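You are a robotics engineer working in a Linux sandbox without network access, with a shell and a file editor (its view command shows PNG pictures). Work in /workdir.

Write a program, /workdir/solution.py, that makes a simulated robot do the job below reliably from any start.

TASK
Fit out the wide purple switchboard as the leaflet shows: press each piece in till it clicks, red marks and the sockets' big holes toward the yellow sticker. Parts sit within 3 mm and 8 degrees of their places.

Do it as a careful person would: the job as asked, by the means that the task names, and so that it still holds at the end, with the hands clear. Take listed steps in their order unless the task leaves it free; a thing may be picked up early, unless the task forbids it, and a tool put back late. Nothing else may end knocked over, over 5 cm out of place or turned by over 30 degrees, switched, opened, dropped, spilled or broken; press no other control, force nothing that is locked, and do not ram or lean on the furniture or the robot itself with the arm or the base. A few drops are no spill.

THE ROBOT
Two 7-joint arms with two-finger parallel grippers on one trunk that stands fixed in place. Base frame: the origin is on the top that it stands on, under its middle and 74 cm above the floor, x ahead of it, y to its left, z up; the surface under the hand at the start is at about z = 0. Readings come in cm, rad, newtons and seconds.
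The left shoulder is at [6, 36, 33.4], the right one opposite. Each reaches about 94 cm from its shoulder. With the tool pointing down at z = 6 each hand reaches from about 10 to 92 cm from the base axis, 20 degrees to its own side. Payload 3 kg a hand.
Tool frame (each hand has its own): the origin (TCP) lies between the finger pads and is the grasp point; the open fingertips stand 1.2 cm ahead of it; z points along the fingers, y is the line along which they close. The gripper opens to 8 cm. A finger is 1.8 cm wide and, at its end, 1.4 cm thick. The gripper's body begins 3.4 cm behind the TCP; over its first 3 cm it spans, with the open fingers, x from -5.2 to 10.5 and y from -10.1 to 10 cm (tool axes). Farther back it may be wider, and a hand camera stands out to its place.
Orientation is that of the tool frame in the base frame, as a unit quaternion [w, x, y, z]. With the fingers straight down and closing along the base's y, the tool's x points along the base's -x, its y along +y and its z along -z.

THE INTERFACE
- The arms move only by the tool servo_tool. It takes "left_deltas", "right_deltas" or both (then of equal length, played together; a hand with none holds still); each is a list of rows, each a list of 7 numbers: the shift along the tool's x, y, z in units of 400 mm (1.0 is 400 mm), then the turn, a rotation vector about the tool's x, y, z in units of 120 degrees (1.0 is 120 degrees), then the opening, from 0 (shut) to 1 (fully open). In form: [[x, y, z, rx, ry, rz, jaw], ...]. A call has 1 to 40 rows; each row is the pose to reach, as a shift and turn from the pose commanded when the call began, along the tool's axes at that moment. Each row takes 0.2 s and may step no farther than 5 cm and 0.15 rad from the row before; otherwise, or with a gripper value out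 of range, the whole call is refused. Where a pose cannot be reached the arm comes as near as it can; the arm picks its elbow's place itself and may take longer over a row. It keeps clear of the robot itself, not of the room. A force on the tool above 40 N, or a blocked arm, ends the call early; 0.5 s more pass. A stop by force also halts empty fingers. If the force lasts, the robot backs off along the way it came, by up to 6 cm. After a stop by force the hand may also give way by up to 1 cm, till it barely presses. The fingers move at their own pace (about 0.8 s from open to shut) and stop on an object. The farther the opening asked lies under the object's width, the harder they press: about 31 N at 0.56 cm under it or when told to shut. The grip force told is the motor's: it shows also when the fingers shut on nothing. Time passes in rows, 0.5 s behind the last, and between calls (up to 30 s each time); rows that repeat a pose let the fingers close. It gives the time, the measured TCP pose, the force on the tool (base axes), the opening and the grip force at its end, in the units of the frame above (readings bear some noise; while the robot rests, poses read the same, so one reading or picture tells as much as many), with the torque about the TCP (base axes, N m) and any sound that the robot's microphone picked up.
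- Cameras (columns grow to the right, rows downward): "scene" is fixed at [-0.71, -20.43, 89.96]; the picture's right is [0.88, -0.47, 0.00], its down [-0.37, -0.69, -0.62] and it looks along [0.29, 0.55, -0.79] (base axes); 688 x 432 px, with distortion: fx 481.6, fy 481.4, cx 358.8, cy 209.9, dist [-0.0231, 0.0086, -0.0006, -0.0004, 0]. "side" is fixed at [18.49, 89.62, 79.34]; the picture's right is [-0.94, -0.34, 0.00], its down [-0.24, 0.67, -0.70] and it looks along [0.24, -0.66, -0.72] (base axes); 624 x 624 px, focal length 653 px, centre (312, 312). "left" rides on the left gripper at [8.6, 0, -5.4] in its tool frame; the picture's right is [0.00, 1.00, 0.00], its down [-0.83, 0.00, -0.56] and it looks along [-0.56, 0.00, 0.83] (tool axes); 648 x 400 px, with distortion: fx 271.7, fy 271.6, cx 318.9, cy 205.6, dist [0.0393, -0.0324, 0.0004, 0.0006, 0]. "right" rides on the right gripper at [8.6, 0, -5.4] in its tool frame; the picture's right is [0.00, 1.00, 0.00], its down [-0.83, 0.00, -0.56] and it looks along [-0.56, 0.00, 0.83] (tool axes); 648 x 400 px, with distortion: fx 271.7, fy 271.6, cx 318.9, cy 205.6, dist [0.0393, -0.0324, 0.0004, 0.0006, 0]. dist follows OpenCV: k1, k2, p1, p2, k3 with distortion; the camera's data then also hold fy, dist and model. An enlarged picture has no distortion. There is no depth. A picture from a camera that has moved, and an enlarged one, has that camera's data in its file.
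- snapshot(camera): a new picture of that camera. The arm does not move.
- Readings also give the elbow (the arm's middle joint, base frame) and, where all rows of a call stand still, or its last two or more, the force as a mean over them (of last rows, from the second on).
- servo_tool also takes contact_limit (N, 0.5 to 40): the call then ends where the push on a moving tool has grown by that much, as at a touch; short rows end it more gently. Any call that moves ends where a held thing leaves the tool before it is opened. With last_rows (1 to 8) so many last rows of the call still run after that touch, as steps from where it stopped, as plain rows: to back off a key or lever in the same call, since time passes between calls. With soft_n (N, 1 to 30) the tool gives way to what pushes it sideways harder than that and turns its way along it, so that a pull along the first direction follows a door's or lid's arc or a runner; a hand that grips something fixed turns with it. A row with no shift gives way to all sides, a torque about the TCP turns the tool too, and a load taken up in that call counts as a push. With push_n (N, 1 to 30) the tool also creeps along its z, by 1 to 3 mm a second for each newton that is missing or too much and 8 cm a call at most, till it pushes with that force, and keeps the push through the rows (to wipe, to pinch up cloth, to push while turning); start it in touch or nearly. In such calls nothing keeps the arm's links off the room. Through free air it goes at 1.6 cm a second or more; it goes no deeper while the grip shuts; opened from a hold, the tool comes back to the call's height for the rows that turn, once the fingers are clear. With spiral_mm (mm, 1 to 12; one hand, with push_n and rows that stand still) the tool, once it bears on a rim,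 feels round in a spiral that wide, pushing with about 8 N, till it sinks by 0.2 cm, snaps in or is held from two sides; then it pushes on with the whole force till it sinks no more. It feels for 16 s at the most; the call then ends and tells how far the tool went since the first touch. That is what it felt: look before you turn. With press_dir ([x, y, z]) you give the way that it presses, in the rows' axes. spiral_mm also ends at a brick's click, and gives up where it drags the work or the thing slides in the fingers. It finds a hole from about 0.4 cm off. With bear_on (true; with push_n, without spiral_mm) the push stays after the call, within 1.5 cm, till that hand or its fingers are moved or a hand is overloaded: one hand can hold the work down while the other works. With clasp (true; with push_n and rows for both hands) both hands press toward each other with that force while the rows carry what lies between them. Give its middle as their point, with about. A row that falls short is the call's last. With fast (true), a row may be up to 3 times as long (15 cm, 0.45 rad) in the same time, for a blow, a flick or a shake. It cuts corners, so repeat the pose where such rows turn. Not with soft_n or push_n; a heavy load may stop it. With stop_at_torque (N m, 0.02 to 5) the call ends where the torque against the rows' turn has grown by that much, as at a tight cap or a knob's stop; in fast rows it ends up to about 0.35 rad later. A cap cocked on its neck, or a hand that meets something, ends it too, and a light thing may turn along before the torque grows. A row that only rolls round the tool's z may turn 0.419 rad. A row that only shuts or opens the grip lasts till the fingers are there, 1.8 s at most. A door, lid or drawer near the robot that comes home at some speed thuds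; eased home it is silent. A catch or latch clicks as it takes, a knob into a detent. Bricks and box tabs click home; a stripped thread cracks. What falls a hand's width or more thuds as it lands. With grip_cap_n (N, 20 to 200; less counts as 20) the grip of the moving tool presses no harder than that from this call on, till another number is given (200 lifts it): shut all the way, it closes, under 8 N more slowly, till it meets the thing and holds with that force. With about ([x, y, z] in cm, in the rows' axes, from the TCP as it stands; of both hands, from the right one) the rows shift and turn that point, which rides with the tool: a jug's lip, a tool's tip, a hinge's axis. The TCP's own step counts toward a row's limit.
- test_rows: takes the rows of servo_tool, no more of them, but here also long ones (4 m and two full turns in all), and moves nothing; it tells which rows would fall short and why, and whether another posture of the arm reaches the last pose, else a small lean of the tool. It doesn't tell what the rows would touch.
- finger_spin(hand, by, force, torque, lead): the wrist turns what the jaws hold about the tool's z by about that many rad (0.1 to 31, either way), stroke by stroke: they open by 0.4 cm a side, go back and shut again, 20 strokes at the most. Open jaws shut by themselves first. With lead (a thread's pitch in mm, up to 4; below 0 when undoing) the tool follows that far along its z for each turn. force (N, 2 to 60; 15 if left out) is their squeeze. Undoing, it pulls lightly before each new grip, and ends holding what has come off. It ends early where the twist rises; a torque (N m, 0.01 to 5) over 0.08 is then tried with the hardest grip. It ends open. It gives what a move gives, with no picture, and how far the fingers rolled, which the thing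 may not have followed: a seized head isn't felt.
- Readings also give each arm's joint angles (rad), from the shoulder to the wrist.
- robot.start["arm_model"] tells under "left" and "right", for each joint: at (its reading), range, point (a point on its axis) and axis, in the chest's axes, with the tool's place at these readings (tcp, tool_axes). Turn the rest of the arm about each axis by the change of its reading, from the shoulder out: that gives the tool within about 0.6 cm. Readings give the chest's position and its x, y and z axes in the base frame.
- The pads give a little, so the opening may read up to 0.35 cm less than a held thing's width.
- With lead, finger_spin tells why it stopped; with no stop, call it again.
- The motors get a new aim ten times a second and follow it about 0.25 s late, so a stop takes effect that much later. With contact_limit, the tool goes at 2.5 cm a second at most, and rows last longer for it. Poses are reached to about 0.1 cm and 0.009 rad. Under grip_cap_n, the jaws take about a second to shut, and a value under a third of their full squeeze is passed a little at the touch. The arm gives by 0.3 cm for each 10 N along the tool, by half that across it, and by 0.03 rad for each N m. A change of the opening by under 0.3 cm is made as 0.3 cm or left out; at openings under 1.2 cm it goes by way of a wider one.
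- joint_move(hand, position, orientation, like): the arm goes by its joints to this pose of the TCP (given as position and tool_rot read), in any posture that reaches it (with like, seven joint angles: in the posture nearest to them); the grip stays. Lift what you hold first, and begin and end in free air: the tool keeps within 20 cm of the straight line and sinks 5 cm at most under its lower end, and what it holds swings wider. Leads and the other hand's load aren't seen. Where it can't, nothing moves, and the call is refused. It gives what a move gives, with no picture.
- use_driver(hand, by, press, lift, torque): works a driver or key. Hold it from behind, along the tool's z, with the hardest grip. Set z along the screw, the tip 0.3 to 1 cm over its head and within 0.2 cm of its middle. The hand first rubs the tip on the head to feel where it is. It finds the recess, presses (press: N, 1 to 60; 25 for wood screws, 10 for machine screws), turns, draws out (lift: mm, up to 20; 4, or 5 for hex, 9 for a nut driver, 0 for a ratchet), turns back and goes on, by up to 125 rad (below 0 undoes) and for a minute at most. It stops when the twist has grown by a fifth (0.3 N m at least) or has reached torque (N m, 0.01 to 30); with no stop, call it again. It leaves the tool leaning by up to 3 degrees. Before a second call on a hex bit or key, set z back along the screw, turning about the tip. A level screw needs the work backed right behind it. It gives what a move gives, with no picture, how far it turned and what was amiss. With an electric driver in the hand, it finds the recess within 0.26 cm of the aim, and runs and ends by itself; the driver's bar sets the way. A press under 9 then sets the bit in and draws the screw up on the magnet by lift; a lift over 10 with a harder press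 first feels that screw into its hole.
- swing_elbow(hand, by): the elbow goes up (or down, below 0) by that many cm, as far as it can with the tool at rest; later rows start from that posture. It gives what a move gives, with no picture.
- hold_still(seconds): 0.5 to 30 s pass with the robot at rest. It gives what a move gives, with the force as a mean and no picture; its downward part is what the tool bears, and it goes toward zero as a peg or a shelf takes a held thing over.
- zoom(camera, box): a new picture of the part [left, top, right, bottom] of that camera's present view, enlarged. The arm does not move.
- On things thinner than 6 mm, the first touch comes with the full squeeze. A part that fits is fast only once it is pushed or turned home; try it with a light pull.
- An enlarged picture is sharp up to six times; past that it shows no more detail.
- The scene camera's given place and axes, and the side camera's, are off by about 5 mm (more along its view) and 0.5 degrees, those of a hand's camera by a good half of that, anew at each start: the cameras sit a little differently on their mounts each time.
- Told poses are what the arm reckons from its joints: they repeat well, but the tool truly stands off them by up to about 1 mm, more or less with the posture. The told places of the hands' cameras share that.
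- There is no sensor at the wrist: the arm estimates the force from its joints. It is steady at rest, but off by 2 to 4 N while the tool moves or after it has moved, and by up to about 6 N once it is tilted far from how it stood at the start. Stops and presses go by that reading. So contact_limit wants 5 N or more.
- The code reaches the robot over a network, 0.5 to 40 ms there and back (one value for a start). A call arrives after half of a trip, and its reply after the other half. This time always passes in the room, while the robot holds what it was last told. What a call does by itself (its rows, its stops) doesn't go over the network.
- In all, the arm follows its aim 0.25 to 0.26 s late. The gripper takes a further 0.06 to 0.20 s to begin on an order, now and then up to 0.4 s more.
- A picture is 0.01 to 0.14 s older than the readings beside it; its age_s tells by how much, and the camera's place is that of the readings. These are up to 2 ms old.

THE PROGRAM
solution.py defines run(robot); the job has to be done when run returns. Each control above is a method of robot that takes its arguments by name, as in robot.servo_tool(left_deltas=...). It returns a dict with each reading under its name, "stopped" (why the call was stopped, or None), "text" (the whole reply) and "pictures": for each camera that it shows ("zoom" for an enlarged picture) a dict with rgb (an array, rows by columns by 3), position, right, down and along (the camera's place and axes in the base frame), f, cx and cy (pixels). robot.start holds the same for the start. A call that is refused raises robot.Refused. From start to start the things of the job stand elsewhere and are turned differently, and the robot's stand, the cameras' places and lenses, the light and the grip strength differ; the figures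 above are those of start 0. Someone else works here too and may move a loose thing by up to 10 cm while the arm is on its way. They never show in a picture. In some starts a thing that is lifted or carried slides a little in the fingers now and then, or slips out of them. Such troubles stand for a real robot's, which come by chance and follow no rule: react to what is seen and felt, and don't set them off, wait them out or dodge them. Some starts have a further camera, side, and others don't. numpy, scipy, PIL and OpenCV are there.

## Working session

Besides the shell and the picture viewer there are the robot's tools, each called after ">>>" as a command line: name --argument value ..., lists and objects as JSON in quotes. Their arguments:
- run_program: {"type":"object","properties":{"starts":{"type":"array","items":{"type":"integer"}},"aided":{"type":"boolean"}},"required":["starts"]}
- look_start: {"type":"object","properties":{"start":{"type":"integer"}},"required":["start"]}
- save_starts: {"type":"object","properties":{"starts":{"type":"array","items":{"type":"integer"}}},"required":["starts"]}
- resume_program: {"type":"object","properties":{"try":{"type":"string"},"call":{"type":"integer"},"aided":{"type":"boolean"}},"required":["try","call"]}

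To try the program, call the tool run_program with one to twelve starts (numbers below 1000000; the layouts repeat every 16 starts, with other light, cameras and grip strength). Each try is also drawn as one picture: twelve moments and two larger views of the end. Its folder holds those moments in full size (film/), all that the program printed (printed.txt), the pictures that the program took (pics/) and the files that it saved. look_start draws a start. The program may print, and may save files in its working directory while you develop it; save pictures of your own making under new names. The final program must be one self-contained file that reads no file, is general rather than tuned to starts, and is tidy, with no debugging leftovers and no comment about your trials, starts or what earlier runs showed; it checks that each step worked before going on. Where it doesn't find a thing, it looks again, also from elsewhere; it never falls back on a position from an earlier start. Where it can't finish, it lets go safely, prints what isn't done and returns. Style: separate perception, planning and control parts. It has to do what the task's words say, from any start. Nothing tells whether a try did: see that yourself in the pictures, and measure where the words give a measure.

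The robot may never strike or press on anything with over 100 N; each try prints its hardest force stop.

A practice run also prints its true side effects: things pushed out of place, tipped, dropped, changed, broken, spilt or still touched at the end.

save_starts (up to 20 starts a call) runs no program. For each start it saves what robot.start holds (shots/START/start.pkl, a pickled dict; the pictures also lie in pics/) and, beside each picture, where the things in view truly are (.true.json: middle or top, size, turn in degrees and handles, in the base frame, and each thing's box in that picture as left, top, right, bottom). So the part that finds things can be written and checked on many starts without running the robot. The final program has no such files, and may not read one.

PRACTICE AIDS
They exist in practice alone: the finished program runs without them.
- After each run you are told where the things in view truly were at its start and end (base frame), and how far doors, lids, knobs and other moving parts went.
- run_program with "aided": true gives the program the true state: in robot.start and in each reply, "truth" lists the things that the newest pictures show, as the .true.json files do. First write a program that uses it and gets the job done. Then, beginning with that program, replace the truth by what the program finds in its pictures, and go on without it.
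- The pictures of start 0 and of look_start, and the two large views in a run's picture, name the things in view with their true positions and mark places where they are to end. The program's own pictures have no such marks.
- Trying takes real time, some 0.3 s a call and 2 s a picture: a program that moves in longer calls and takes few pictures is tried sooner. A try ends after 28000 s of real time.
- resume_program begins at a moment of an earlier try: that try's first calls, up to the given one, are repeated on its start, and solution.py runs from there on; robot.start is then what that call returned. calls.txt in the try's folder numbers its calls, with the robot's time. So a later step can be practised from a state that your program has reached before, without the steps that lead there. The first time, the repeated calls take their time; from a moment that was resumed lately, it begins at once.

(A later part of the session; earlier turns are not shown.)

View /tmp/m.png

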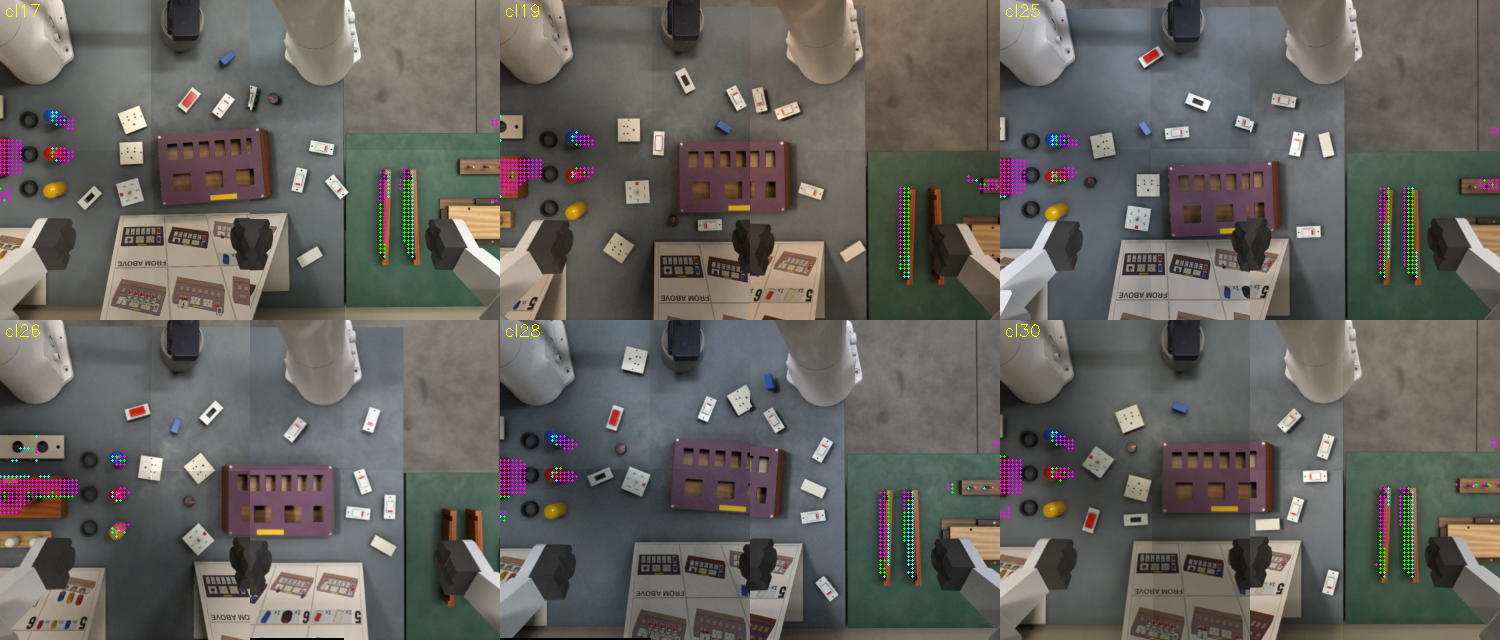

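```bash
cd /workdir; ls; wc -l src/*.py dev/*.py; cat src/a_geometry.py src/b_shapes.py src/c_world.py
```

```text
dev
pics
runs
shots
show.py
solution.py
src
start0
   102 src/a_geometry.py
   270 src/b_shapes.py
    28 src/c_world.py
   188 src/d_edges.py
   267 src/e_find.py
    94 src/f_reach.py
   344 src/g_plan.py
   120 src/h_hand.py
   338 src/i_job.py
    47 dev/base.py
    23 dev/cal.py
    54 dev/geo1.py
    18 dev/k1.py
    16 dev/k2.py
    39 dev/k3.py
    53 dev/kin.py
    38 dev/lib.py
    10 dev/mont.py
    13 dev/t1.py
    11 dev/t10.py
    10 dev/t11.py
     8 dev/t12.py
    19 dev/t13.py
    19 dev/t14.py
     8 dev/t15.py
    10 dev/t16.py
    24 dev/t2.py
    36 dev/t3.py
     9 dev/t4.py
    24 dev/t5.py
     6 dev/t6.py
    14 dev/t7.py
    23 dev/t8.py
    13 dev/t9.py
     6 dev/truth.py
    32 dev/x_survey.py
    57 dev/xbase.py
  2391 total
"""Fits out the wide purple switchboard in the order of its leaflet.

The file has five parts: geometry, the shapes of the things, perception, planning and control.
Lengths are in cm, angles in rad, and poses are 4 x 4 matrices in the base frame unless named otherwise.
"""
import contextlib
import functools
import itertools
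from dataclasses import dataclass, field, replace

import cv2
import numpy as np
from scipy.ndimage import gaussian_filter1d
from scipy.spatial.distance import cdist
from scipy.spatial.transform import Rotation

# ======================================================================================================
# Geometry
# ======================================================================================================

X, Y, Z = np.eye(3)
DEG = np.pi / 180


def rot(axis, angle):
    """Rotation matrices about coordinate axis 0, 1 or 2; angle may be an array."""
    angle = np.asarray(angle, float)
    i, j = (axis + 1) % 3, (axis + 2) % 3
    matrix = np.zeros(angle.shape + (3, 3))
    matrix[..., axis, axis] = 1
    matrix[..., i, i] = matrix[..., j, j] = np.cos(angle)
    matrix[..., j, i] = np.sin(angle)
    matrix[..., i, j] = -np.sin(angle)
    return matrix


def pose(point=(0, 0, 0), turn=np.eye(3)):
    matrix = np.eye(4)
    matrix[:3, :3], matrix[:3, 3] = turn, point
    return matrix


def level(point, yaw):
    return pose(point, rot(2, yaw))


def raised(frame, height):
    return pose(Z * height) @ frame


def inverse(frame):
    return pose(-frame[:3, :3].T @ frame[:3, 3], frame[:3, :3].T)


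def carry(frame, points):
    return np.asarray(points) @ frame[:3, :3].T + frame[:3, 3]


def unit(vectors):
    return vectors / np.maximum(np.linalg.norm(vectors, axis=-1, keepdims=True), 1e-12)


def rotvec(turn):
    return Rotation.from_matrix(turn).as_rotvec()


def turned(vector):
    return Rotation.from_rotvec(vector).as_matrix()


def yaw_of(frame):
    return np.arctan2(frame[1, 0] - frame[0, 1], frame[0, 0] + frame[1, 1])


def tilt_of(frame):
    return np.arccos(np.clip(frame[2, 2], -1, 1))


def apart(a, b):
    """Distance and angle between two poses."""
    return np.linalg.norm(a[:3, 3] - b[:3, 3]), np.linalg.norm(rotvec(a[:3, :3].T @ b[:3, :3]))


def between(a, b, share):
    """The pose that far along the straight way from a to b."""
    return pose(a[:3, 3] + share * (b[:3, 3] - a[:3, 3]), a[:3, :3] @ turned(share * rotvec(a[:3, :3].T @ b[:3, :3])))


def span(reach, step):
    """Evenly spaced values from -reach to reach, with zero among them."""
    count = int(round(reach / step))
    return np.arange(-count, count + 1) * step


def grid(*axes):
    return np.stack(np.meshgrid(*axes, indexing="ij"), -1).reshape(-1, len(axes)).astype(float)


def downward(yaw, pitch=0.0):
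    """Tool orientation with the fingers down; a positive pitch lifts the hand's camera."""
    return rot(2, yaw) @ rot(1, pitch) @ np.diag([-1.0, 1.0, -1.0])


# ======================================================================================================
# The shapes of the things
# ======================================================================================================

# A tint weighs red, green and blue so that a surface scores higher than what usually lies around it.
PALE = np.array([-0.2, 1.0, -0.1])
DARK = np.array([-0.3, -0.4, -0.3])
RED = np.array([1.0, -1.0, 0.0])
BLUE = np.array([-1.0, 0.0, 1.0])
PURPLE = np.array([0.3, -1.0, 0.8])
YELLOW = np.array([0.5, 0.5, -1.0])


class Shape:
    """A rigid thing as boxes, which hide and block, and as samples along the edges that a picture shows."""

    def __init__(self):
        self.boxes = np.zeros((0, 2, 3))
        self.edges = np.zeros((0, 19))

    def edge(self, point, along, faces, tint, radius=0.0, printed=False, weight=1.0):
        """One sample: faces are the normals of the two faces that meet there, radius is their rounding."""
        row = np.r_[point, along, faces[0], faces[1], tint, radius, printed, weight, len(self.boxes)]
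        self.edges = np.vstack([self.edges, row])

    def line(self, start, end, faces, tint, step=0.25, **kind):
        start, end = np.asarray(start, float), np.asarray(end, float)
        count = max(2, int(np.linalg.norm(end - start) / step))
        for share in (np.arange(count) + 0.5) / count:
            self.edge(start + share * (end - start), unit(end - start), faces, tint, **kind)
        return self

    def solid(self, centre, size):
        self.boxes = np.concatenate([self.boxes, [[centre, np.divide(size, 2)]]])
        return self

    def add(self, other, shift):
        edges = other.edges.copy()
        edges[:, :3] += shift
        edges[:, -1] += len(self.boxes)
        self.edges = np.vstack([self.edges, edges])
        self.boxes = np.concatenate([self.boxes, other.boxes + [shift, (0, 0, 0)]])
        return self

    def box(self, size, bottom, top, tint, radius=0.1, **kind):
        centre = Z * (bottom + top) / 2
        core = np.array([size[0], size[1], top - bottom]) / 2 - radius
        for axis, s, t in itertools.product(range(3), (-1, 1), (-1, 1)):
            along, one, other = np.roll(np.eye(3), -axis, axis=0)
            middle = centre + core * (s * one + t * other)
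            if core[axis] > 0.25:
                reach = (core[axis] - 0.05) * along
                self.line(middle - reach, middle + reach, (s * one, t * other), tint, radius=radius, **kind)
        return self.solid(centre, (size[0], size[1], top - bottom))

    def cylinder(self, radius, bottom, top, tint, rounding):
        for angle in np.arange(0, 2 * np.pi, 0.18 / radius):
            out, along = rot(2, angle).T[:2]
            self.edge((radius - rounding) * out + (top - rounding) * Z, along, (out, Z), tint, rounding)
            if bottom == 0:
                self.edge(radius * out, along, (out, -Z), tint)
        for s, t in itertools.product((-1, 1), (-1, 1)):
            self.line(Z * (bottom + 0.1), Z * (top - 0.25), (s * X, t * Y), tint, step=0.15, radius=radius)
        return self.solid(Z * (bottom + top) / 2, (1.7 * radius, 1.7 * radius, top - bottom))

    def rectangle(self, centre, size, tint, hole=False, **kind):
        """A mark of this tint on a top face, or a hole in a face of this tint."""
        half = np.array([size[0], size[1], 0]) / 2
        for out in (X, Y, -X, -Y):
            along = np.cross(Z, out)
            middle, reach = centre + half * out, 0.85 * half * along
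            self.line(middle - reach, middle + reach, (-out if hole else out, Z), tint, printed=not hole, **kind)
        return self

    def bore(self, centre, radius):
        for angle in np.arange(8) * np.pi / 4:
            out, along = rot(2, angle).T[:2]
            self.edge(centre + radius * out, along, (out, Z), DARK, printed=True, weight=0.5)
        return self


PLATE = 0.35
NARROW, SQUARE = (2.7, 5.8), (5.6, 5.4)


def plated(size, top, body_tint=PALE):
    body = (2.2, 3.6) if size == NARROW else (3.8, 3.8)
    return Shape().box(body, 0, top - PLATE, body_tint).box(size, top - PLATE, top, PALE)


def socket_shape():
    shape = plated(SQUARE, 1.6).bore(np.array([0, 1.14, 1.6]), 0.28)
    for side, (x, y, radius) in itertools.product((-1, 1), ((0.86, -0.33, 0.22), (0.9, -1.18, 0.2), (2.37, 0, 0.18))):
        shape.bore(np.array([side * x, y, 1.6]), radius)
    return shape


def regulator_shape():
    shape = plated(SQUARE, 2.75, DARK).rectangle(np.array([0, 2.09, 2.76]), (0.84, 0.84), RED, step=0.15)
    return shape.cylinder(0.3, 2.75, 3.95, YELLOW, 0.1)


def holder_shape():
    return plated(NARROW, 1.7).rectangle(Z * 1.7, (1.27, 2.67), PALE, hole=True)


def switch_shape():
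    shape = plated(NARROW, 1.7).bore(np.array([0, 2.4, 1.7]), 0.195).bore(np.array([0, -2.4, 1.7]), 0.195)
    notched = (shape.edges[:, 2] < 0.2) & (abs(shape.edges[:, 4]) > 0.5) & (abs(abs(shape.edges[:, 1]) - 0.85) < 0.5)
    shape.edges = shape.edges[~notched]
    shape.rectangle(np.array([0, 1.04, 2.1]), (1.22, 0.46), RED, step=0.15)
    return shape.solid(Z * 1.9, (1.55, 2.7, 0.4))


def neon_shape():
    return plated(NARROW, 1.7).box((1.9, 3.8), 1.7, 2.2, RED, 0.2)


def knob_shape():
    shape = Shape().cylinder(1.3, 0, 1.8, DARK, 0.15)
    return shape.rectangle(np.array([0, 0.66, 1.81]), (0.4, 1.16), RED, step=0.1)


def fuse_shape():
    return Shape().box((1.2, 2.6), 0, 1.3, YELLOW, 0.05, weight=0.5).box((1.8, 3.6), 1.3, 2.7, BLUE, 0.2)


@dataclass(eq=False)
class Kind:
    """A kind of part. Its frame has the origin under its middle and y toward its mark."""
    name: str
    shape: Shape
    size: tuple        # of the face that the fingers hold
    top: float         # height of that face
    sink: float        # how far the part goes into its place
    marked: bool       # whether it has a right way round
    straddle: float    # opening of the fingers that press it home
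    crown: float       # height of what they press on
    grip: float        # height of the point that is held
    spots: dict        # points on its top, by their colour, that tell its kind and which way it lies

    def turns(self):
        """The turns under which its outline stays the same but its marks do not."""
        count = (12 if self is KNOB else 4 if self.size == SQUARE else 2) if self.marked else 1
        return [level((0, 0, 0), 2 * np.pi * i / count) for i in range(count)]

    def bounds(self, frame, margin=0.0):
        x, y = np.divide(self.size, 2) + margin
        return carry(frame, grid((-x, x), (-y, y), (0, self.crown)))


SOCKET = Kind("socket", socket_shape(), SQUARE, 1.6, 1.25, True, 1.6, 1.6, 1.42, {
    "dark": grid([0], [1.14], [1.6]).tolist() + grid((-0.88, 0.88), (-0.33, -1.18), [1.6]).tolist(),
    "pale": grid((-1.7, 1.7), (-1.9, 1.9), [1.6]).tolist() + grid([0], (-1.14, 0, 2.09), [1.6]).tolist()})
REGULATOR = Kind("regulator", regulator_shape(), SQUARE, 2.75, 2.4, True, 2.0, 2.75, 2.57, {
    "red": [(0, 2.09, 2.76)], "pale": grid((-2.2, 2.2), (-2.1, 2.1), [2.75])})
PLATE_ENDS = grid((-0.75, 0.75), (-2.45, 2.45), [1.7]).tolist()
HOLDER = Kind("fuse holder", holder_shape(), NARROW, 1.7, 1.35, False, 2.6, 1.7, 1.52, {
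    "dark": grid([0], (-0.5, 0, 0.5), [1.7]), "pale": PLATE_ENDS})
SWITCH = Kind("switch", switch_shape(), NARROW, 1.7, 1.35, True, 3.4, 1.7, 1.52, {
    "red": grid((-0.3, 0.3), [1.04], [2.1]), "pale": PLATE_ENDS + grid([0], (-0.9, 0), [2.1]).tolist()})
BLANK = Kind("blank", plated(NARROW, 1.7), NARROW, 1.7, 1.35, False, 1.6, 1.7, 1.52, {
    "pale": PLATE_ENDS + grid([0], span(2.4, 0.1), [1.7]).tolist() + grid(span(1, 0.1), [0], [1.7]).tolist()})
NEON = Kind("neon indicator", neon_shape(), NARROW, 1.7, 1.35, False, 0, 2.2, 1.52, {
    "red": grid(span(0.9, 0.1), [0], [2.15]), "pale": grid((-0.75, 0.75), (-2.6, 2.6), [1.7])})
KNOB = Kind("knob", knob_shape(), (2.6, 2.6), 1.8, 1.1, True, 0, 1.8, 1.35, {
    "red": grid([0], (0.45, 0.9), [1.81]), "grey": grid((-0.7, 0.7), (-0.4, 0.5), [1.8]).tolist() + [(0, -0.7, 1.8)]})
FUSE = Kind("fuse", fuse_shape(), (1.8, 3.6), 2.7, 1.3, False, 0, 2.7, 2.25, {
    "blue": grid((-0.4, 0.4), (-1.2, 0, 1.2), [2.7])})
KINDS = (SOCKET, REGULATOR, HOLDER, SWITCH, BLANK, NEON, KNOB, FUSE)

# The board's frame has its origin in the middle of its top and y toward the sticker.
BOARD_SIZE = (28.0, 16.0, 5.0)
STICKER = np.array([0, 7.07, 0.0])


@dataclass(eq=False)
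class Place:
    """Where a part belongs: the middle of its underside, in the board's frame."""
    kind: Kind
    point: tuple
    on: Kind = None    # the part that takes it, if not the board itself


LEAFLET_STEPS = [
    [Place(SOCKET, (-5.1, 3, -1.25)), Place(SOCKET, (1.8, 3, -1.25))],
    [Place(REGULATOR, (9.1, 3, -2.4)), Place(HOLDER, (-10.8, 3, -1.35))],
    [Place(SWITCH, (3.6 * i, -4, -1.35)) for i in range(-2, 3)],
    [Place(BLANK, (10.8, -4, -1.35)), Place(NEON, (-10.8, -4, -1.35))],
    [Place(KNOB, (9.1, 3, 0.45), REGULATOR), Place(FUSE, (-10.8, 3, -0.95), HOLDER)],
]
PLACES = [place for step in LEAFLET_STEPS for place in step]


def board_shape():
    shape = Shape().rectangle(STICKER, (6.02, 1.12), YELLOW, step=0.4)
    for place in PLACES:
        if place.on is None:
            size = (2.27, 3.67) if place.kind.size == NARROW else (3.87, 3.87)
            shape.rectangle(np.array([place.point[0], place.point[1], 0]), size, PURPLE, hole=True, step=0.3)
    for out in (X, Y, -X, -Y):
        half, along = np.divide(BOARD_SIZE, 2), np.cross(Z, out)
        shape.line(half * out - (half - 1) * along, half * out + (half - 1) * along, (out, Z), PURPLE, step=0.6)
    return shape.solid(-Z * BOARD_SIZE[2] / 2, BOARD_SIZE)


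BOARD = board_shape()


@functools.cache
def assembly(places):
    """The board with these places filled."""
    shape = Shape().add(BOARD, (0, 0, 0))
    for place in places:
        shape.add(place.kind.shape, place.point)
    return shape


# The leaflet leans back; its frame has the origin in the middle of its foot line and y up the sheet.
LEAFLET_SIZE, LEAFLET_SLOPE = (42.0, 32.8), 54 * DEG
LEAFLET = Shape().rectangle(Y * LEAFLET_SIZE[1] / 2, LEAFLET_SIZE, PALE, step=0.8)
LEAFLET.solid((0, LEAFLET_SIZE[1] / 2, -10), (*LEAFLET_SIZE, 20))

# The hand, in the tool's frame.
TIP, FULL_OPENING, CAMERA_SLANT = 1.3, 8.0, 34.23 * DEG
CAMERA = pose((8.62, 0, -5.42), rot(1, -CAMERA_SLANT) @ rot(2, np.pi / 2))


def pad_shape(opening):
    """Those edges of the fingers' black pads that the hand's camera sees."""
    shape, half, back, front = Shape(), 0.837, -0.508, 1.055
    for side in (-1, 1):
        seam, heel, near, far = side * (opening / 2 + np.array([0.973, 0.827, 0.25, 0.65]))
        shape.line((half, seam, -0.4), (half, seam, 0.7), (side * Y, X), DARK, step=0.06, printed=True)
        shape.line((-0.7, heel, back), (0.7, heel, back), (side * Y, -Z), DARK, step=0.1, printed=True)
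        shape.line((half, near, front), (half, far, front), (Z, X), DARK, step=0.04, printed=True)
        shape.line((-half, near, back), (-half, far, back), (-X, -Z), DARK, step=0.04, printed=True)
    return shape


def finger_boxes(opening):
    """Each finger as three boxes that grow thicker toward the hand."""
    rows = [(0.35, 1.8, 0.2, 1.5, 1.9), (-1.05, 2.0, 0.8, 1.95, 0.9), (-2.45, 2.1, 0.9, 2.5, 1.9)]
    return np.array([[(0, side * (opening + inner + outer) / 2, z), (width / 2, (outer - inner) / 2, length / 2)]
                     for side in (-1, 1) for z, width, inner, outer, length in rows])


HAND_BOXES = (Shape().solid((0, 0, -5), (4.2, 20.4, 3.2)).solid((0, 0, -8.6), (6.4, 20.8, 4.4))
              .solid((8.8, 0, -6.9), (3.6, 3.4, 4.4)).solid((5, 0, -9.5), (8, 3.6, 3))
              .solid((-3.9, 0, -5.9), (2.7, 3.4, 4.2)).boxes)

# The arm stretched upward from its shoulder: the three spans between its joints, and balls that cover its links
# (link, x, y, z, radius). Link 0 is the foot.
UPPER_ARM, FOREARM, WRIST = np.array([[8.25, 0, 31.6], [-8.25, 0, 38.4], [-8.8, 0, 20.7]])
ARM_BALLS = np.array([
    (0, 0, 0, -30, 7.8), (0, 0, 0, -23, 6.8), (0, -8, 0, -29, 8.5),
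    (1, 0, -8, 0, 5.8), (1, 0, -3, 0, 5.8), (1, 0, -2, -7, 5.8), (1, 0, 0, -12, 5.8), (1, 0, 0, -17, 5.8),
    (2, 0, 3, 0, 5.8), (2, 0, 8, 0, 5.8), (2, 0, 2, 7, 5.8), (2, 0, 0, 12, 5.8), (2, 0, 0, 17, 5.8),
    (3, 0, 0, 21.6, 5.8), (3, 2, 1, 26, 5.5), (3, 8.2, 6, 31.6, 6.3), (3, 8.2, 2, 31.6, 6.3),
    (4, 8.2, -2, 31.6, 6.3), (4, 8.2, -6, 31.6, 6.3), (4, 0, 0, 41.1, 5.8), (4, 2, -1, 37, 5.5),
    (5, 0, 0, 47, 5.8), (5, 0, 4.5, 52, 5), (5, 0, 8, 57, 3.7), (5, 0, 9, 62, 3.7), (5, 0, 5, 70, 5.6), (5, 0, 8, 70, 5.2),
    (6, 0, 0, 70, 5.5), (6, -8.8, 0, 66, 5.2), (6, -8.8, 0, 71, 5), (7, -8.8, 0, 77, 4.8)])
FOOT = Shape().solid((-3, 0, -21), (20, 14, 25)).boxes

# What stands fixed round the work: the top, the camera's mast, and the sides of the cell.
FIXTURES = (Shape().solid((0, 0, -10), (400, 400, 20)).solid((0, 0, 2), (9, 9, 4)).solid((0, 0, 6), (5, 5, 6))
            .solid((-2.5, 0, 9.7), (19, 5.5, 2)).solid((-4.5, 0, 25), (11, 5, 30)).solid((-12, 0, 70), (16, 5, 60))
            .solid((-15, -10, 92), (36, 28, 10)).solid((0, -110, 50), (400, 100, 200))
            .solid((0, 145, 50), (400, 100, 200)).solid((-80, 0, 50), (100, 400, 200)).boxes)


@dataclass(eq=False)
class Part:
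    kind: Kind
    frame: np.ndarray
    score: float = 1.0      # how well its outline and colours were seen
    outline: float = 1.0    # how well its outline alone was

    def covers(self, point, margin):
        return (abs(carry(inverse(self.frame), point)[:2]) < np.divide(self.kind.size, 2) + margin).all()


@dataclass
class World:
    """What the program knows of the room."""
    board: np.ndarray = None
    leaflets: list = field(default_factory=list)
    loose: list = field(default_factory=list)
    fitted: list = field(default_factory=list)
    clutter: np.ndarray = field(default_factory=lambda: np.zeros((0, 3)))

    def large_things(self):
        things = [(leaflet, LEAFLET.boxes) for leaflet in self.leaflets]
        return things + ([(self.board, assembly(tuple(self.fitted)).boxes)] if self.board is not None else [])

    def small_things(self, without=()):
        return [(part.frame, part.kind.shape.boxes) for part in self.loose if part not in without]
```

```bash
cd /workdir; cat src/d_edges.py
```

```text
# ======================================================================================================
# Perception: fitting a shape's edges to pictures
# ======================================================================================================

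class View:
    """A picture and the camera that took it; mount corrects the told camera pose in its own frame."""

    def __init__(self, picture, mount=np.eye(4)):
        self.rgb = picture["rgb"].astype(np.float32)
        self.size = np.array(self.rgb.shape[1::-1])
        left, _, right = np.linalg.svd(np.array([picture["right"], picture["down"], picture["along"]]).T)
        self.told = pose(picture["position"], left @ right)
        self.focal = np.array([picture["f"], picture.get("fy", picture["f"])], float)
        self.middle = np.array([picture["cx"], picture["cy"]]) - 0.5
        self.lens = picture.get("dist")
        self.remount(mount)

    def remount(self, mount):
        self.frame = self.told @ mount
        self.eye = self.frame[:3, 3]

    def depth(self, points):
        return (points - self.eye) @ self.frame[:3, 2]

    def project(self, points):
        local = (points - self.eye) @ self.frame[:3, :3]
        flat = local[..., :2] / np.maximum(local[..., 2:], 1e-3)
        if self.lens is not None:
            k1, k2, p1, p2, k3 = self.lens
            x, y = flat[..., 0], flat[..., 1]
            r = np.minimum(x * x + y * y, 2.5)
            bend = np.stack([2 * p1 * x * y + p2 * (r + 2 * x * x), p1 * (r + 2 * y * y) + 2 * p2 * x * y], -1)
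            flat = flat * (1 + r * (k1 + r * (k2 + r * k3)))[..., None] + bend
        return flat * self.focal + self.middle

    def shows(self, points, border=3):
        pixels = self.project(points)
        return ((pixels >= border) & (pixels <= self.size - 1 - border)).all(-1) & (self.depth(points) > 1)

    def at(self, pixels, image=None):
        """Interpolated values at pixels of shape (rows, columns, 2)."""
        image = self.rgb if image is None else image
        return cv2.remap(image, pixels.astype(np.float32), None, cv2.INTER_LINEAR, borderMode=cv2.BORDER_REPLICATE)

    def colour(self, points):
        return self.at(self.project(np.atleast_2d(points))[None])[0]

    def slopes(self, blur):
        """Colour gradients along columns and rows, scaled to the relative step of a sharp edge."""
        smooth = cv2.GaussianBlur(self.rgb, (0, 0), blur)
        scale = 2.5 * np.hypot(blur, 0.8) / (smooth.mean(2, keepdims=True) + 20)
        return [cv2.Sobel(smooth, cv2.CV_32F, *order, scale=1 / 8) * scale for order in ((1, 0), (0, 1))]


def hidden(points, eye, frame, boxes, grow):
    """Which of the points lie behind which of the boxes that ride on frame, as seen from eye."""
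    back = inverse(frame)
    start, rays = carry(back, eye), carry(back, points) - carry(back, eye)
    rays = np.where(abs(rays) < 1e-9, 1e-9, rays)[:, None]
    ends = [(boxes[:, 0] + side * (boxes[:, 1] + grow) - start) / rays for side in (-1, 1)]
    enter, leave = np.minimum(*ends).max(-1), np.maximum(*ends).min(-1)
    return (enter < leave) & (enter < 1) & (leave > 0)


class Outline:
    """The samples of a shape's edges that one view can see, in the shape's frame."""

    def __init__(self, shape, frame, view, screens=()):
        eye = carry(inverse(frame), view.eye)
        point, along, one, other, tint = (shape.edges[:, 3 * i:3 * i + 3] for i in range(5))
        radius, printed, weight, owner = shape.edges[:, 15:].T
        out = unit(np.cross(along, point - eye))
        out *= np.where((out * np.where(printed[:, None], one, one + other)).sum(1) < 0, -1, 1)[:, None]
        point = point + radius[:, None] * out
        rim = ((out * one).sum(1) >= 0) & ((out * other).sum(1) >= 0)
        keep = np.where(printed, ((eye - point) * other).sum(1) > 0, rim)
        if len(shape.boxes):
            behind = hidden(point, eye, np.eye(4), shape.boxes, -0.06)
            keep &= ~(behind & (owner[:, None] != np.arange(len(shape.boxes)))).any(1)
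        for screen_frame, boxes in screens:
            keep &= ~hidden(carry(frame, point), view.eye, screen_frame, boxes, 0.08).any(1)
        self.view, self.all = view, weight[keep].sum()
        keep &= view.shows(carry(frame, point))
        self.points, self.tint, self.weight = point[keep], tint[keep], weight[keep]
        world = carry(frame, self.points)
        self.pixels = view.project(world)
        self.tangent = unit(view.project(carry(frame, self.points + 0.01 * along[keep])) - self.pixels)
        outward = view.project(carry(frame, self.points + 0.01 * out[keep])) - self.pixels
        self.normal = self.tangent[:, ::-1] * (1, -1)
        self.normal *= np.sign((self.normal * outward).sum(1))[:, None]
        self.scale = view.focal[0] / view.depth(world)

    def strength(self, step):
        """0 to 1 for colour steps (samples on the last axis but one) taken outward across the edge."""
        size = np.linalg.norm(step, axis=-1)
        return size / (size + 0.15) * np.where((step * self.tint).sum(-1) < 0, 1, 0.35)

    def measure(self, reach):
        """Offsets in pixels to the likeliest edge within reach (cm) of each sample, and their strengths."""
        width = np.maximum(reach * self.scale, 1.5)
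        steps = span(np.ceil(width.max()) + 3, 0.5)
        lines = self.pixels + steps[:, None, None] * self.normal
        profile = np.mean([self.view.at(lines + side * self.tangent) for side in range(-2, 3)], axis=0)
        slope = gaussian_filter1d(profile, 1.6, axis=0, order=1) * 2
        size = np.linalg.norm(slope, axis=-1)
        strength = self.strength(slope * 3 / (profile.mean(-1, keepdims=True) + 20))
        peaks = (size >= np.roll(size, 1, 0)) & (size > np.roll(size, -1, 0)) & (abs(steps[:, None]) <= width)
        best = (peaks * strength ** 2 * np.exp(-0.5 * (steps[:, None] / width) ** 2)).argmax(0)
        index = np.arange(len(best))
        before, here, after = size[best - 1, index], size[best, index], size[(best + 1) % len(steps), index]
        offset = steps[best] + 0.25 * (before - after) / np.minimum(before - 2 * here + after, -1e-6)
        found = peaks[best, index]
        return offset * found, strength[best, index] * found


@dataclass
class Fit:
    frame: np.ndarray
    support: float      # share of the visible edges that the pictures confirm
    seen: float         # number of samples that they confirm
    spread: np.ndarray  # covariance of shift and turn


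def displaced(frame, change, axes):
    """The frame shifted by change[:3] and turned about its origin by change[3:], both along axes."""
    return pose(frame[:3, 3] + axes @ change[:3], turned(axes @ change[3:]) @ frame[:3, :3])


def refine(shape, frame, views, doubt, reaches, screens=(), axes=np.eye(3), prior=None, slack=0.025):
    """Draws the shape onto the edges near it. doubt is how far shift and turn may leave the prior,
    and slack how far an edge may lie off and still count."""
    prior = frame if prior is None else prior
    stiffness = np.diag(1 / np.square(doubt))
    fit = Fit(frame, 0.0, 0.0, np.linalg.inv(stiffness))
    for reach in reaches:
        outlines = [outline for outline in (Outline(shape, frame, view, screens) for view in views)
                    if len(outline.points)]
        if not outlines:
            return fit
        rows, offsets, strengths, weights, scales = [], [], [], [], []
        for outline in outlines:
            nudged = [outline.view.project(carry(displaced(frame, 1e-4 * e, axes), outline.points)) for e in np.eye(6)]
            rows.append(((np.array(nudged) - outline.pixels) * outline.normal).sum(-1).T / 1e-4)
            offset, strength = outline.measure(reach)
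            offsets.append(offset), strengths.append(strength)
            weights.append(outline.weight), scales.append(outline.scale)
        rows, offset, strength, weight, scale = map(np.concatenate, (rows, offsets, strengths, weights, scales))
        noise = np.hypot(0.9, slack * scale) / 3
        drift = np.r_[axes.T @ (frame[:3, 3] - prior[:3, 3]), axes.T @ rotvec(frame[:3, :3] @ prior[:3, :3].T)]
        change = np.zeros(6)
        for share in (1, 0.5, 0.3, 0.2, 0.2):
            miss = offset - rows @ change
            trust = weight * strength ** 2 / (1 + (miss / np.maximum(share * reach * scale, noise)) ** 2) ** 2
            normal = rows.T * (0.25 * trust / noise ** 2)
            spread = np.linalg.inv(normal @ rows + stiffness)
            change = spread @ (normal @ offset - stiffness @ drift)
        frame = displaced(frame, change, axes)
        agrees = weight * np.clip(2 * strength - 0.3, 0, 1) * (abs(offset - rows @ change) < 3 * noise)
        fit = Fit(frame, agrees.sum() / weight.sum(), agrees.sum(), spread)
    return fit


def sweep(shape, frames, shifts, views, step, screens=(), keep=4):
    """The best few of the poses made by moving each of the frames by each of the shifts, step apart."""
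    slopes = [view.slopes(np.clip(0.5 * step * view.focal[0] / max(view.depth(frames[0][:3, 3]), 5), 1, 8))
              for view in views]
    ranked = []
    for frame in frames:
        total, count = np.zeros(len(shifts)), 1e-6
        for view, (by_column, by_row) in zip(views, slopes):
            outline = Outline(shape, frame, view, screens)
            if len(outline.points):
                pixels = view.project(carry(frame, outline.points) + shifts[:, None])
                du, dv = view.at(pixels, by_column), view.at(pixels, by_row)
                across = du * outline.normal[:, :1] + dv * outline.normal[:, 1:]
                aligned = (across ** 2).sum(-1) / ((du ** 2 + dv ** 2).sum(-1) + 1e-9)
                inside = ((pixels >= 0) & (pixels < view.size)).all(-1)
                total += (outline.strength(across) * aligned ** 2 * inside) @ outline.weight
                count += outline.weight.sum()
        ranked += [(total[i] / max(count, 15), pose(shifts[i]) @ frame) for i in np.argsort(-total)[:3 * keep]]
    best = []
    for _, frame in sorted(ranked, key=lambda entry: -entry[0]):
        gaps = [apart(frame, other) for other in best]
        if len(best) < keep and all(distance > 2.1 * step or angle > 12 * DEG for distance, angle in gaps):
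            best.append(frame)
    return best
```

```bash
cd /workdir; cat src/e_find.py
```

```text
# ======================================================================================================
# Perception: finding the things
# ======================================================================================================

def camera_mount(view, opening):
    """The mount that puts the fingers' pads where the view shows them, or None."""
    tool, pads, axes = view.told @ inverse(CAMERA), pad_shape(opening), view.told[:3, :3]
    frames = [pose(depth * axes[:, 2]) @ tool for depth in span(1.8, 0.2)]
    fits = [refine(pads, frame, [view], [1] * 3 + [0.004] * 3, (0.25, 0.15, 0.08, 0.04, 0.04), prior=tool)
            for frame in sweep(pads, frames, grid(span(1.2, 0.1), span(1.2, 0.1), [0]) @ axes.T, [view], 0.1)]
    fit = max(fits, key=lambda fit: fit.seen)
    return inverse(view.told) @ tool @ inverse(fit.frame) @ view.frame if fit.support > 0.75 else None


def ramp(value, zero, one):
    return np.clip((value - zero) / (one - zero), 0, 1)


def hue(rgb, tint):
    """How much of the tint the colours have, whatever their brightness."""
    return rgb @ (tint - tint.mean()).astype(np.float32) / (rgb.mean(-1) + 10)


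def visible(points, view, screens):
    seen = view.shows(points)
    for frame, boxes in screens:
        seen &= ~hidden(points, view.eye, frame, boxes, 0.1).any(1)
    return seen


def colours(points, views, screens):
    return np.concatenate([view.colour(points)[visible(points, view, screens)] for view in views])


def likeness(kind, frame, views, screens=()):
    """0 to 1: how well the worst of the kind's spots has its colour; of the red ones, which may glare, the best."""
    found = {name: colours(carry(frame, spots), views, screens) for name, spots in kind.spots.items()}
    if not all(map(len, found.values())):
        return 0.0
    white = np.percentile(found["pale"], 80, axis=0) + 1 if "pale" in found else np.full(3, 150.0)
    worst = ramp(abs(hue(white, BLUE)), 0.7, 0.45) * ramp(abs(hue(white, PURPLE)), 0.3, 0.2)
    for name, rgb in found.items():
        rgb = 150 * rgb / white
        red, blue, light = hue(rgb, RED), hue(rgb, BLUE), rgb.mean(1) / 150
        grey = ramp(abs(red), 0.45, 0.25)
        marked = ramp(red, 0.1, 0.45)
        scores = {"red": 0.8 * marked.max() + 0.2 * marked.mean(), "blue": ramp(blue, 0.2, 0.6), "dark": grey * ramp(light, 0.95, 0.6),
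                  "grey": grey, "pale": np.minimum(ramp(light, 0.35, 0.75), ramp(abs(red), 0.3, 0.1))}
        worst = min(worst, scores[name].min())
    return float(worst)


def stands_out(kind, frame, views, screens):
    """0 to 1: whether the face differs from what lies round it, on every side that shows but one."""
    if kind is KNOB:
        return 1.0
    steps, half = [], np.r_[kind.size, 0] / 2
    for out in (X, Y, -X, -Y):
        rim = Z * kind.top + half * out + span(0.6, 0.3)[:, None] * half * np.cross(Z, out)
        inside, outside = (colours(carry(frame, rim + offset * out), views, screens) for offset in (-0.22, 1.0))
        if len(inside) and len(outside):
            inside, outside = np.median(inside, axis=0), np.median(outside, axis=0)
            steps.append((inside - outside) @ (BLUE if kind is FUSE else PALE) / (inside.mean() + 10))
    scores = ramp(np.sort(steps), 0.03, 0.15)
    return float(scores[1] * (0.6 + 0.4 * scores[0])) if len(steps) > 2 else 0.0


SURE, LIKELY = 0.6, 0.3                     # scores of a part that is found, and of one worth a closer look
LYING = (1, 1, 0.001, 0.001, 0.001, 0.3)    # the doubt in the pose of a thing that stands on a known level


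def lookalikes(kind):
    """The kinds with the same outline, this one first."""
    return [kind] + [other for other in KINDS if other is not kind and (other.size, other.top) == (kind.size, kind.top)]


def recognise(kind, frame, views, screens=(), doubt=LYING):
    """The part whose outline is near the frame. Its colours tell whether it is of another kind or turned round."""
    reaches = (0.4, 0.25, 0.15, 0.1)
    frame = refine(kind.shape, frame, views, doubt, reaches, screens).frame
    options = [(other, frame @ turn) for other in lookalikes(kind) for turn in other.turns()]
    looks = [likeness(*option, views, screens) for option in options]
    kind, frame = options[np.argmax(looks) if max(looks) > looks[0] + 0.1 else 0]
    fit = refine(kind.shape, frame, views, doubt, reaches[1:], screens)
    looks = likeness(kind, fit.frame, views, screens) * stands_out(kind, fit.frame, views, screens)
    outline = fit.support * ramp(fit.seen, 8, 20)
    return Part(kind, fit.frame, outline * looks, outline)


def part_near(kind, frame, views, reach, swing, screens=(), doubt=LYING):
    """The part that lies within reach and swing of where one of this kind is expected."""
    step = max(reach / 10, 0.15)
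    frames = [frame @ level((0, 0, 0), yaw) for yaw in span(swing, 10 * DEG)]
    starts = sweep(kind.shape, frames, grid(span(reach, step), span(reach, step), [0]), views, step, screens, keep=3)
    return max((recognise(kind, start, views, screens, doubt) for start in starts), key=lambda part: part.score + part.outline)


def part_in_hand(kind, hold, view, opening):
    """The fit of the held part, which may have slid along the pads or turned between them."""
    tool = view.told @ inverse(CAMERA)
    axes, screens = tool[:3, :3], [(tool, finger_boxes(opening))]
    doubt = (0.5, 0.1, 0.5, 0.03, 0.15, 0.3 if kind is KNOB else 0.03)
    starts = sweep(kind.shape, [tool @ hold], grid(span(0.9, 0.15), [0], span(0.75, 0.15)) @ axes.T, [view], 0.15, screens)
    return max((refine(kind.shape, start, [view], doubt, (0.25, 0.15, 0.08, 0.04, 0.04), screens, axes, tool @ hold)
                for start in starts), key=lambda fit: fit.seen)


def part_in_place(kind, seat, view, screens):
    """The fit of a part that stands in its place, however deep."""
    doubt = (0.05, 0.05, 1, 0.03, 0.03, 0.2 if kind is KNOB else 0.03)
    starts = sweep(kind.shape, [seat], np.arange(-0.1, kind.sink, 0.1)[:, None] * Z, [view], 0.1, screens, keep=2)
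    return max((refine(kind.shape, start, [view], doubt, (0.2, 0.12, 0.08, 0.04, 0.04), screens) for start in starts),
               key=lambda fit: fit.seen)


def on_the_top(board):
    return level((*board[:2, 3], BOARD_SIZE[2]), yaw_of(board))


def board_near(frame, fitted, views, reach, swing, screens=()):
    """The fit of the board within reach and swing of the frame."""
    shape, step = assembly(tuple(fitted)), max(reach / 12, 0.2)
    frames = [frame @ level((0, 0, 0), yaw) for yaw in span(swing, 2 * DEG)]
    starts = sweep(shape, frames, grid(span(reach, step), span(reach, step), [0]), views, step, screens, keep=2)
    doubt, reaches = (2, 2, 0.3, 0.008, 0.008, 0.1), [r for r in (0.6, 0.4, 0.2, 0.1, 0.06, 0.04) if r <= 2 * step]
    return max((refine(shape, start, views, doubt, reaches, screens) for start in starts), key=lambda fit: fit.seen)


class Overhead:
    """The views from one point, laid flat onto a level plane."""
    CORNER, EXTENT = np.array([-8.0, -45.0]), np.array([80, 125])

    def __init__(self, views, height, cell):
        self.eye, self.cell = views[0].eye, cell
        xs, ys = (low + np.arange(0, extent, cell) for low, extent in zip(self.CORNER, self.EXTENT))
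        self.points = grid(xs, ys, [height]).reshape(len(xs), len(ys), 3)
        self.rgb = np.zeros(self.points.shape, np.float32)
        for view in views:
            smooth = cv2.GaussianBlur(view.rgb, (0, 0), 0.4 * cell * view.focal[0] / (self.eye[2] - height))
            inside = view.shows(self.points, 0)
            self.rgb[inside] = view.at(view.project(self.points), smooth)[inside]

    def under(self, point, top, level_height):
        """Where a thing stands on that level if its top, this high over it, shows at the point."""
        return self.eye + (point - self.eye) * (level_height + top - self.eye[2]) / (point[2] - self.eye[2]) - Z * top

    def peaks(self, score, least, spacing):
        reach = 2 * int(spacing / self.cell) + 1
        found = np.argwhere((score >= cv2.dilate(score, np.ones((reach, reach)))) & (score > least))
        return sorted(map(tuple, found), key=lambda index: -score[index])

    def blobs(self, tint, radius, least):
        """Points that have more of the tint than their surroundings."""
        near, far = (cv2.GaussianBlur(hue(self.rgb, tint), (0, 0), r / self.cell) for r in (radius, 5 * radius))
        return [self.points[index] for index in self.peaks(near - far, least, 2)]

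    def rectangles(self, signal, size, least):
        """Middles and yaws of the rectangles of this size in which the signal is higher than round them."""
        side = int(np.hypot(*signal.shape))
        middle = np.array(signal.shape[::-1]) / 2
        smooth = cv2.GaussianBlur(signal, (0, 0), 1)
        best, yaws = np.zeros_like(signal), np.zeros_like(signal)
        for yaw in range(0, 90, 5):
            warp = cv2.getRotationMatrix2D(middle, -yaw, 1)
            warp[:, 2] += side / 2 - middle
            image = cv2.warpAffine(smooth, warp, (side, side))
            slopes = [cv2.Sobel(image, cv2.CV_32F, *order, scale=1 / 8) for order in ((0, 1), (1, 0))]
            steep = cv2.magnitude(*slopes)
            rises = [slope * slope * slope / (steep * steep * (steep + 0.04) + 1e-9) for slope in slopes]
            for quarter in (0, 1):
                rows, columns = np.roll(size, quarter) / self.cell
                lines = cv2.blur(rises[0], (int(0.4 * columns) * 2 + 1, 1)), cv2.blur(rises[1], (1, int(0.4 * rows) * 2 + 1))
                sides = [sign * np.roll(lines[axis], sign * round(length / 2), axis)
                         for axis, length in enumerate((rows, columns)) for sign in (1, -1)]
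                score = sum(sides) / 6 + functools.reduce(np.minimum, sides) / 3
                score = cv2.warpAffine(score, warp, signal.shape[::-1], flags=cv2.WARP_INVERSE_MAP | cv2.INTER_LINEAR)
                yaws[score > best] = (yaw + 90 * quarter) * DEG
                best = np.maximum(best, score)
        return [(self.points[index], yaws[index]) for index in self.peaks(best, least, min(size) / 2)]


def find_board(views, fitted, screens):
    plan = Overhead(views, BOARD_SIZE[2], 0.5)
    fits = [board_near(level(point, yaw + half_turn), fitted, views, 1.5, 4 * DEG, screens)
            for point, yaw in plan.rectangles(hue(plan.rgb, PURPLE), BOARD_SIZE[:2], 0.2)[:2] for half_turn in (0, np.pi)]
    return max((fit for fit in fits if fit.support > 0.5), key=lambda fit: fit.seen, default=None)


def find_leaflets(sights):
    """The poses of the leaflets that stand along the far side of the top."""
    views, screens = [view for views, _ in sights for view in views], [fingers for _, fingers in sights]
    fits, shifts = [], grid(span(12, 0.8), span(8, 0.8), [0])
    for y in range(-64, 100, 16):
        frames = [level((50, y, 0), yaw - np.pi / 2) @ pose(turn=rot(0, LEAFLET_SLOPE)) for yaw in span(9 * DEG, 3 * DEG)]
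        fits += [refine(LEAFLET, frame, views, (3, 3, 0.01, 0.003, 0.003, 0.1), (1.5, 1, 0.8), screens, slack=0.4)
                 for frame in sweep(LEAFLET, frames, shifts, views, 0.8, screens, keep=1)]
    leaflets = []
    for fit in sorted(fits, key=lambda fit: -fit.seen * fit.support):
        if fit.support > 0.55 and fit.seen > 25 and all(apart(fit.frame, other)[0] > 40 for other in leaflets):
            margin = carry(fit.frame, grid(span(20, 1), [0.9], [0]))
            sheet, ground = (colours(points, views, screens) for points in (margin, margin * (1, 1, 0) - 3 * X))
            if len(sheet) and len(ground) and np.percentile(sheet @ PALE, 25) > 1.2 * np.median(ground @ PALE):
                leaflets.append(fit.frame)
    return leaflets


def find_parts(views, screens, height=0.0):
    """The parts that stand on the level of this height. screens are the known things that hide some of it."""
    plan = Overhead(views, height + 1.9, 0.14)
    parts = []

    def showing(point):
        shown = [view for view in views if view.shows(point + span(3, 3)[:, None] * (1, 1, 0), 0).any()]
        return shown if any(visible(point[None], view, screens)[0] for view in shown) else []

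    light = np.log(plan.rgb[..., 1] + 20)
    for kinds in ((BLANK,), (SOCKET, REGULATOR)):
        for (point, yaw), kind in itertools.product(plan.rectangles(light, kinds[0].size, 0.3)[:40], kinds):
            if showing(point):
                frame = level(plan.under(point, kind.top, height), yaw)
                parts.append(recognise(kind, frame, showing(point), screens))
    plates = [part for part in parts if part.score > LIKELY]
    for kind, points, swing in ((KNOB, plan.blobs(RED, 0.2, 0.12), 0), (FUSE, plan.blobs(BLUE, 0.6, 0.2), np.pi / 2)):
        points = [point for point in points if showing(point) and not any(plate.covers(point, 0) for plate in plates)]
        parts += [part_near(kind, pose(plan.under(point, kind.top, height)), showing(point), 1.2, swing, screens)
                  for point in points[:20]]
    return parts


def find_parts_on_board(views, fingers, world):
    return []


def likeliest(parts, kinds):
    """For each of the kinds the best of the parts that does not lie where a better one does."""
    chosen, taken, wanted = [], [], list(kinds)
    for part in sorted(parts, key=lambda part: -part.score):
        if part.score > LIKELY and all(not other.covers(part.frame[:3, 3], 1.0) for other in taken):
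            taken.append(part)
            if part.kind in wanted:
                wanted.remove(part.kind)
                chosen.append(part)
    return chosen


def find_clutter(sights, fixed, world):
    """Points where the strongly coloured things of other jobs may stand: no view shows the bare top behind them."""
    points = grid(np.arange(0, 68), np.arange(-45, 80), (2.5, 4, 5.5))
    views, screens = [view for views, _ in sights for view in views], [fingers for _, fingers in sights]
    known = fixed + screens + world.large_things() + world.small_things()
    around = carry(world.board, grid(span(20, 2), span(14, 2), [-BOARD_SIZE[2]]))
    top = np.median(colours(around, views, known), axis=0) + 1
    coloured, bare = np.zeros((2, len(points)), bool)
    for view in views:
        index = np.flatnonzero(view.shows(points) & ~bare)
        if len(index):
            rgb = view.colour(points[index]) / top
            strong = (np.ptp(rgb, axis=1) > 0.6 * rgb.mean(1) + 0.05) & (rgb[:, 1] < rgb.max(1))
            index, strong = (values[visible(points[index], view, screens)] for values in (index, strong))
            bare[index[~strong]] = True
            index = index[strong]
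            behind = view.eye + (points[index] - view.eye) * view.eye[2] / (view.eye[2] - points[index, 2:])
            explained = [hidden(behind, view.eye, frame, boxes, 1.2).any(1) for frame, boxes in known]
            coloured[index[~np.any(explained, axis=0)]] = True
    return points[coloured & ~bare]
```

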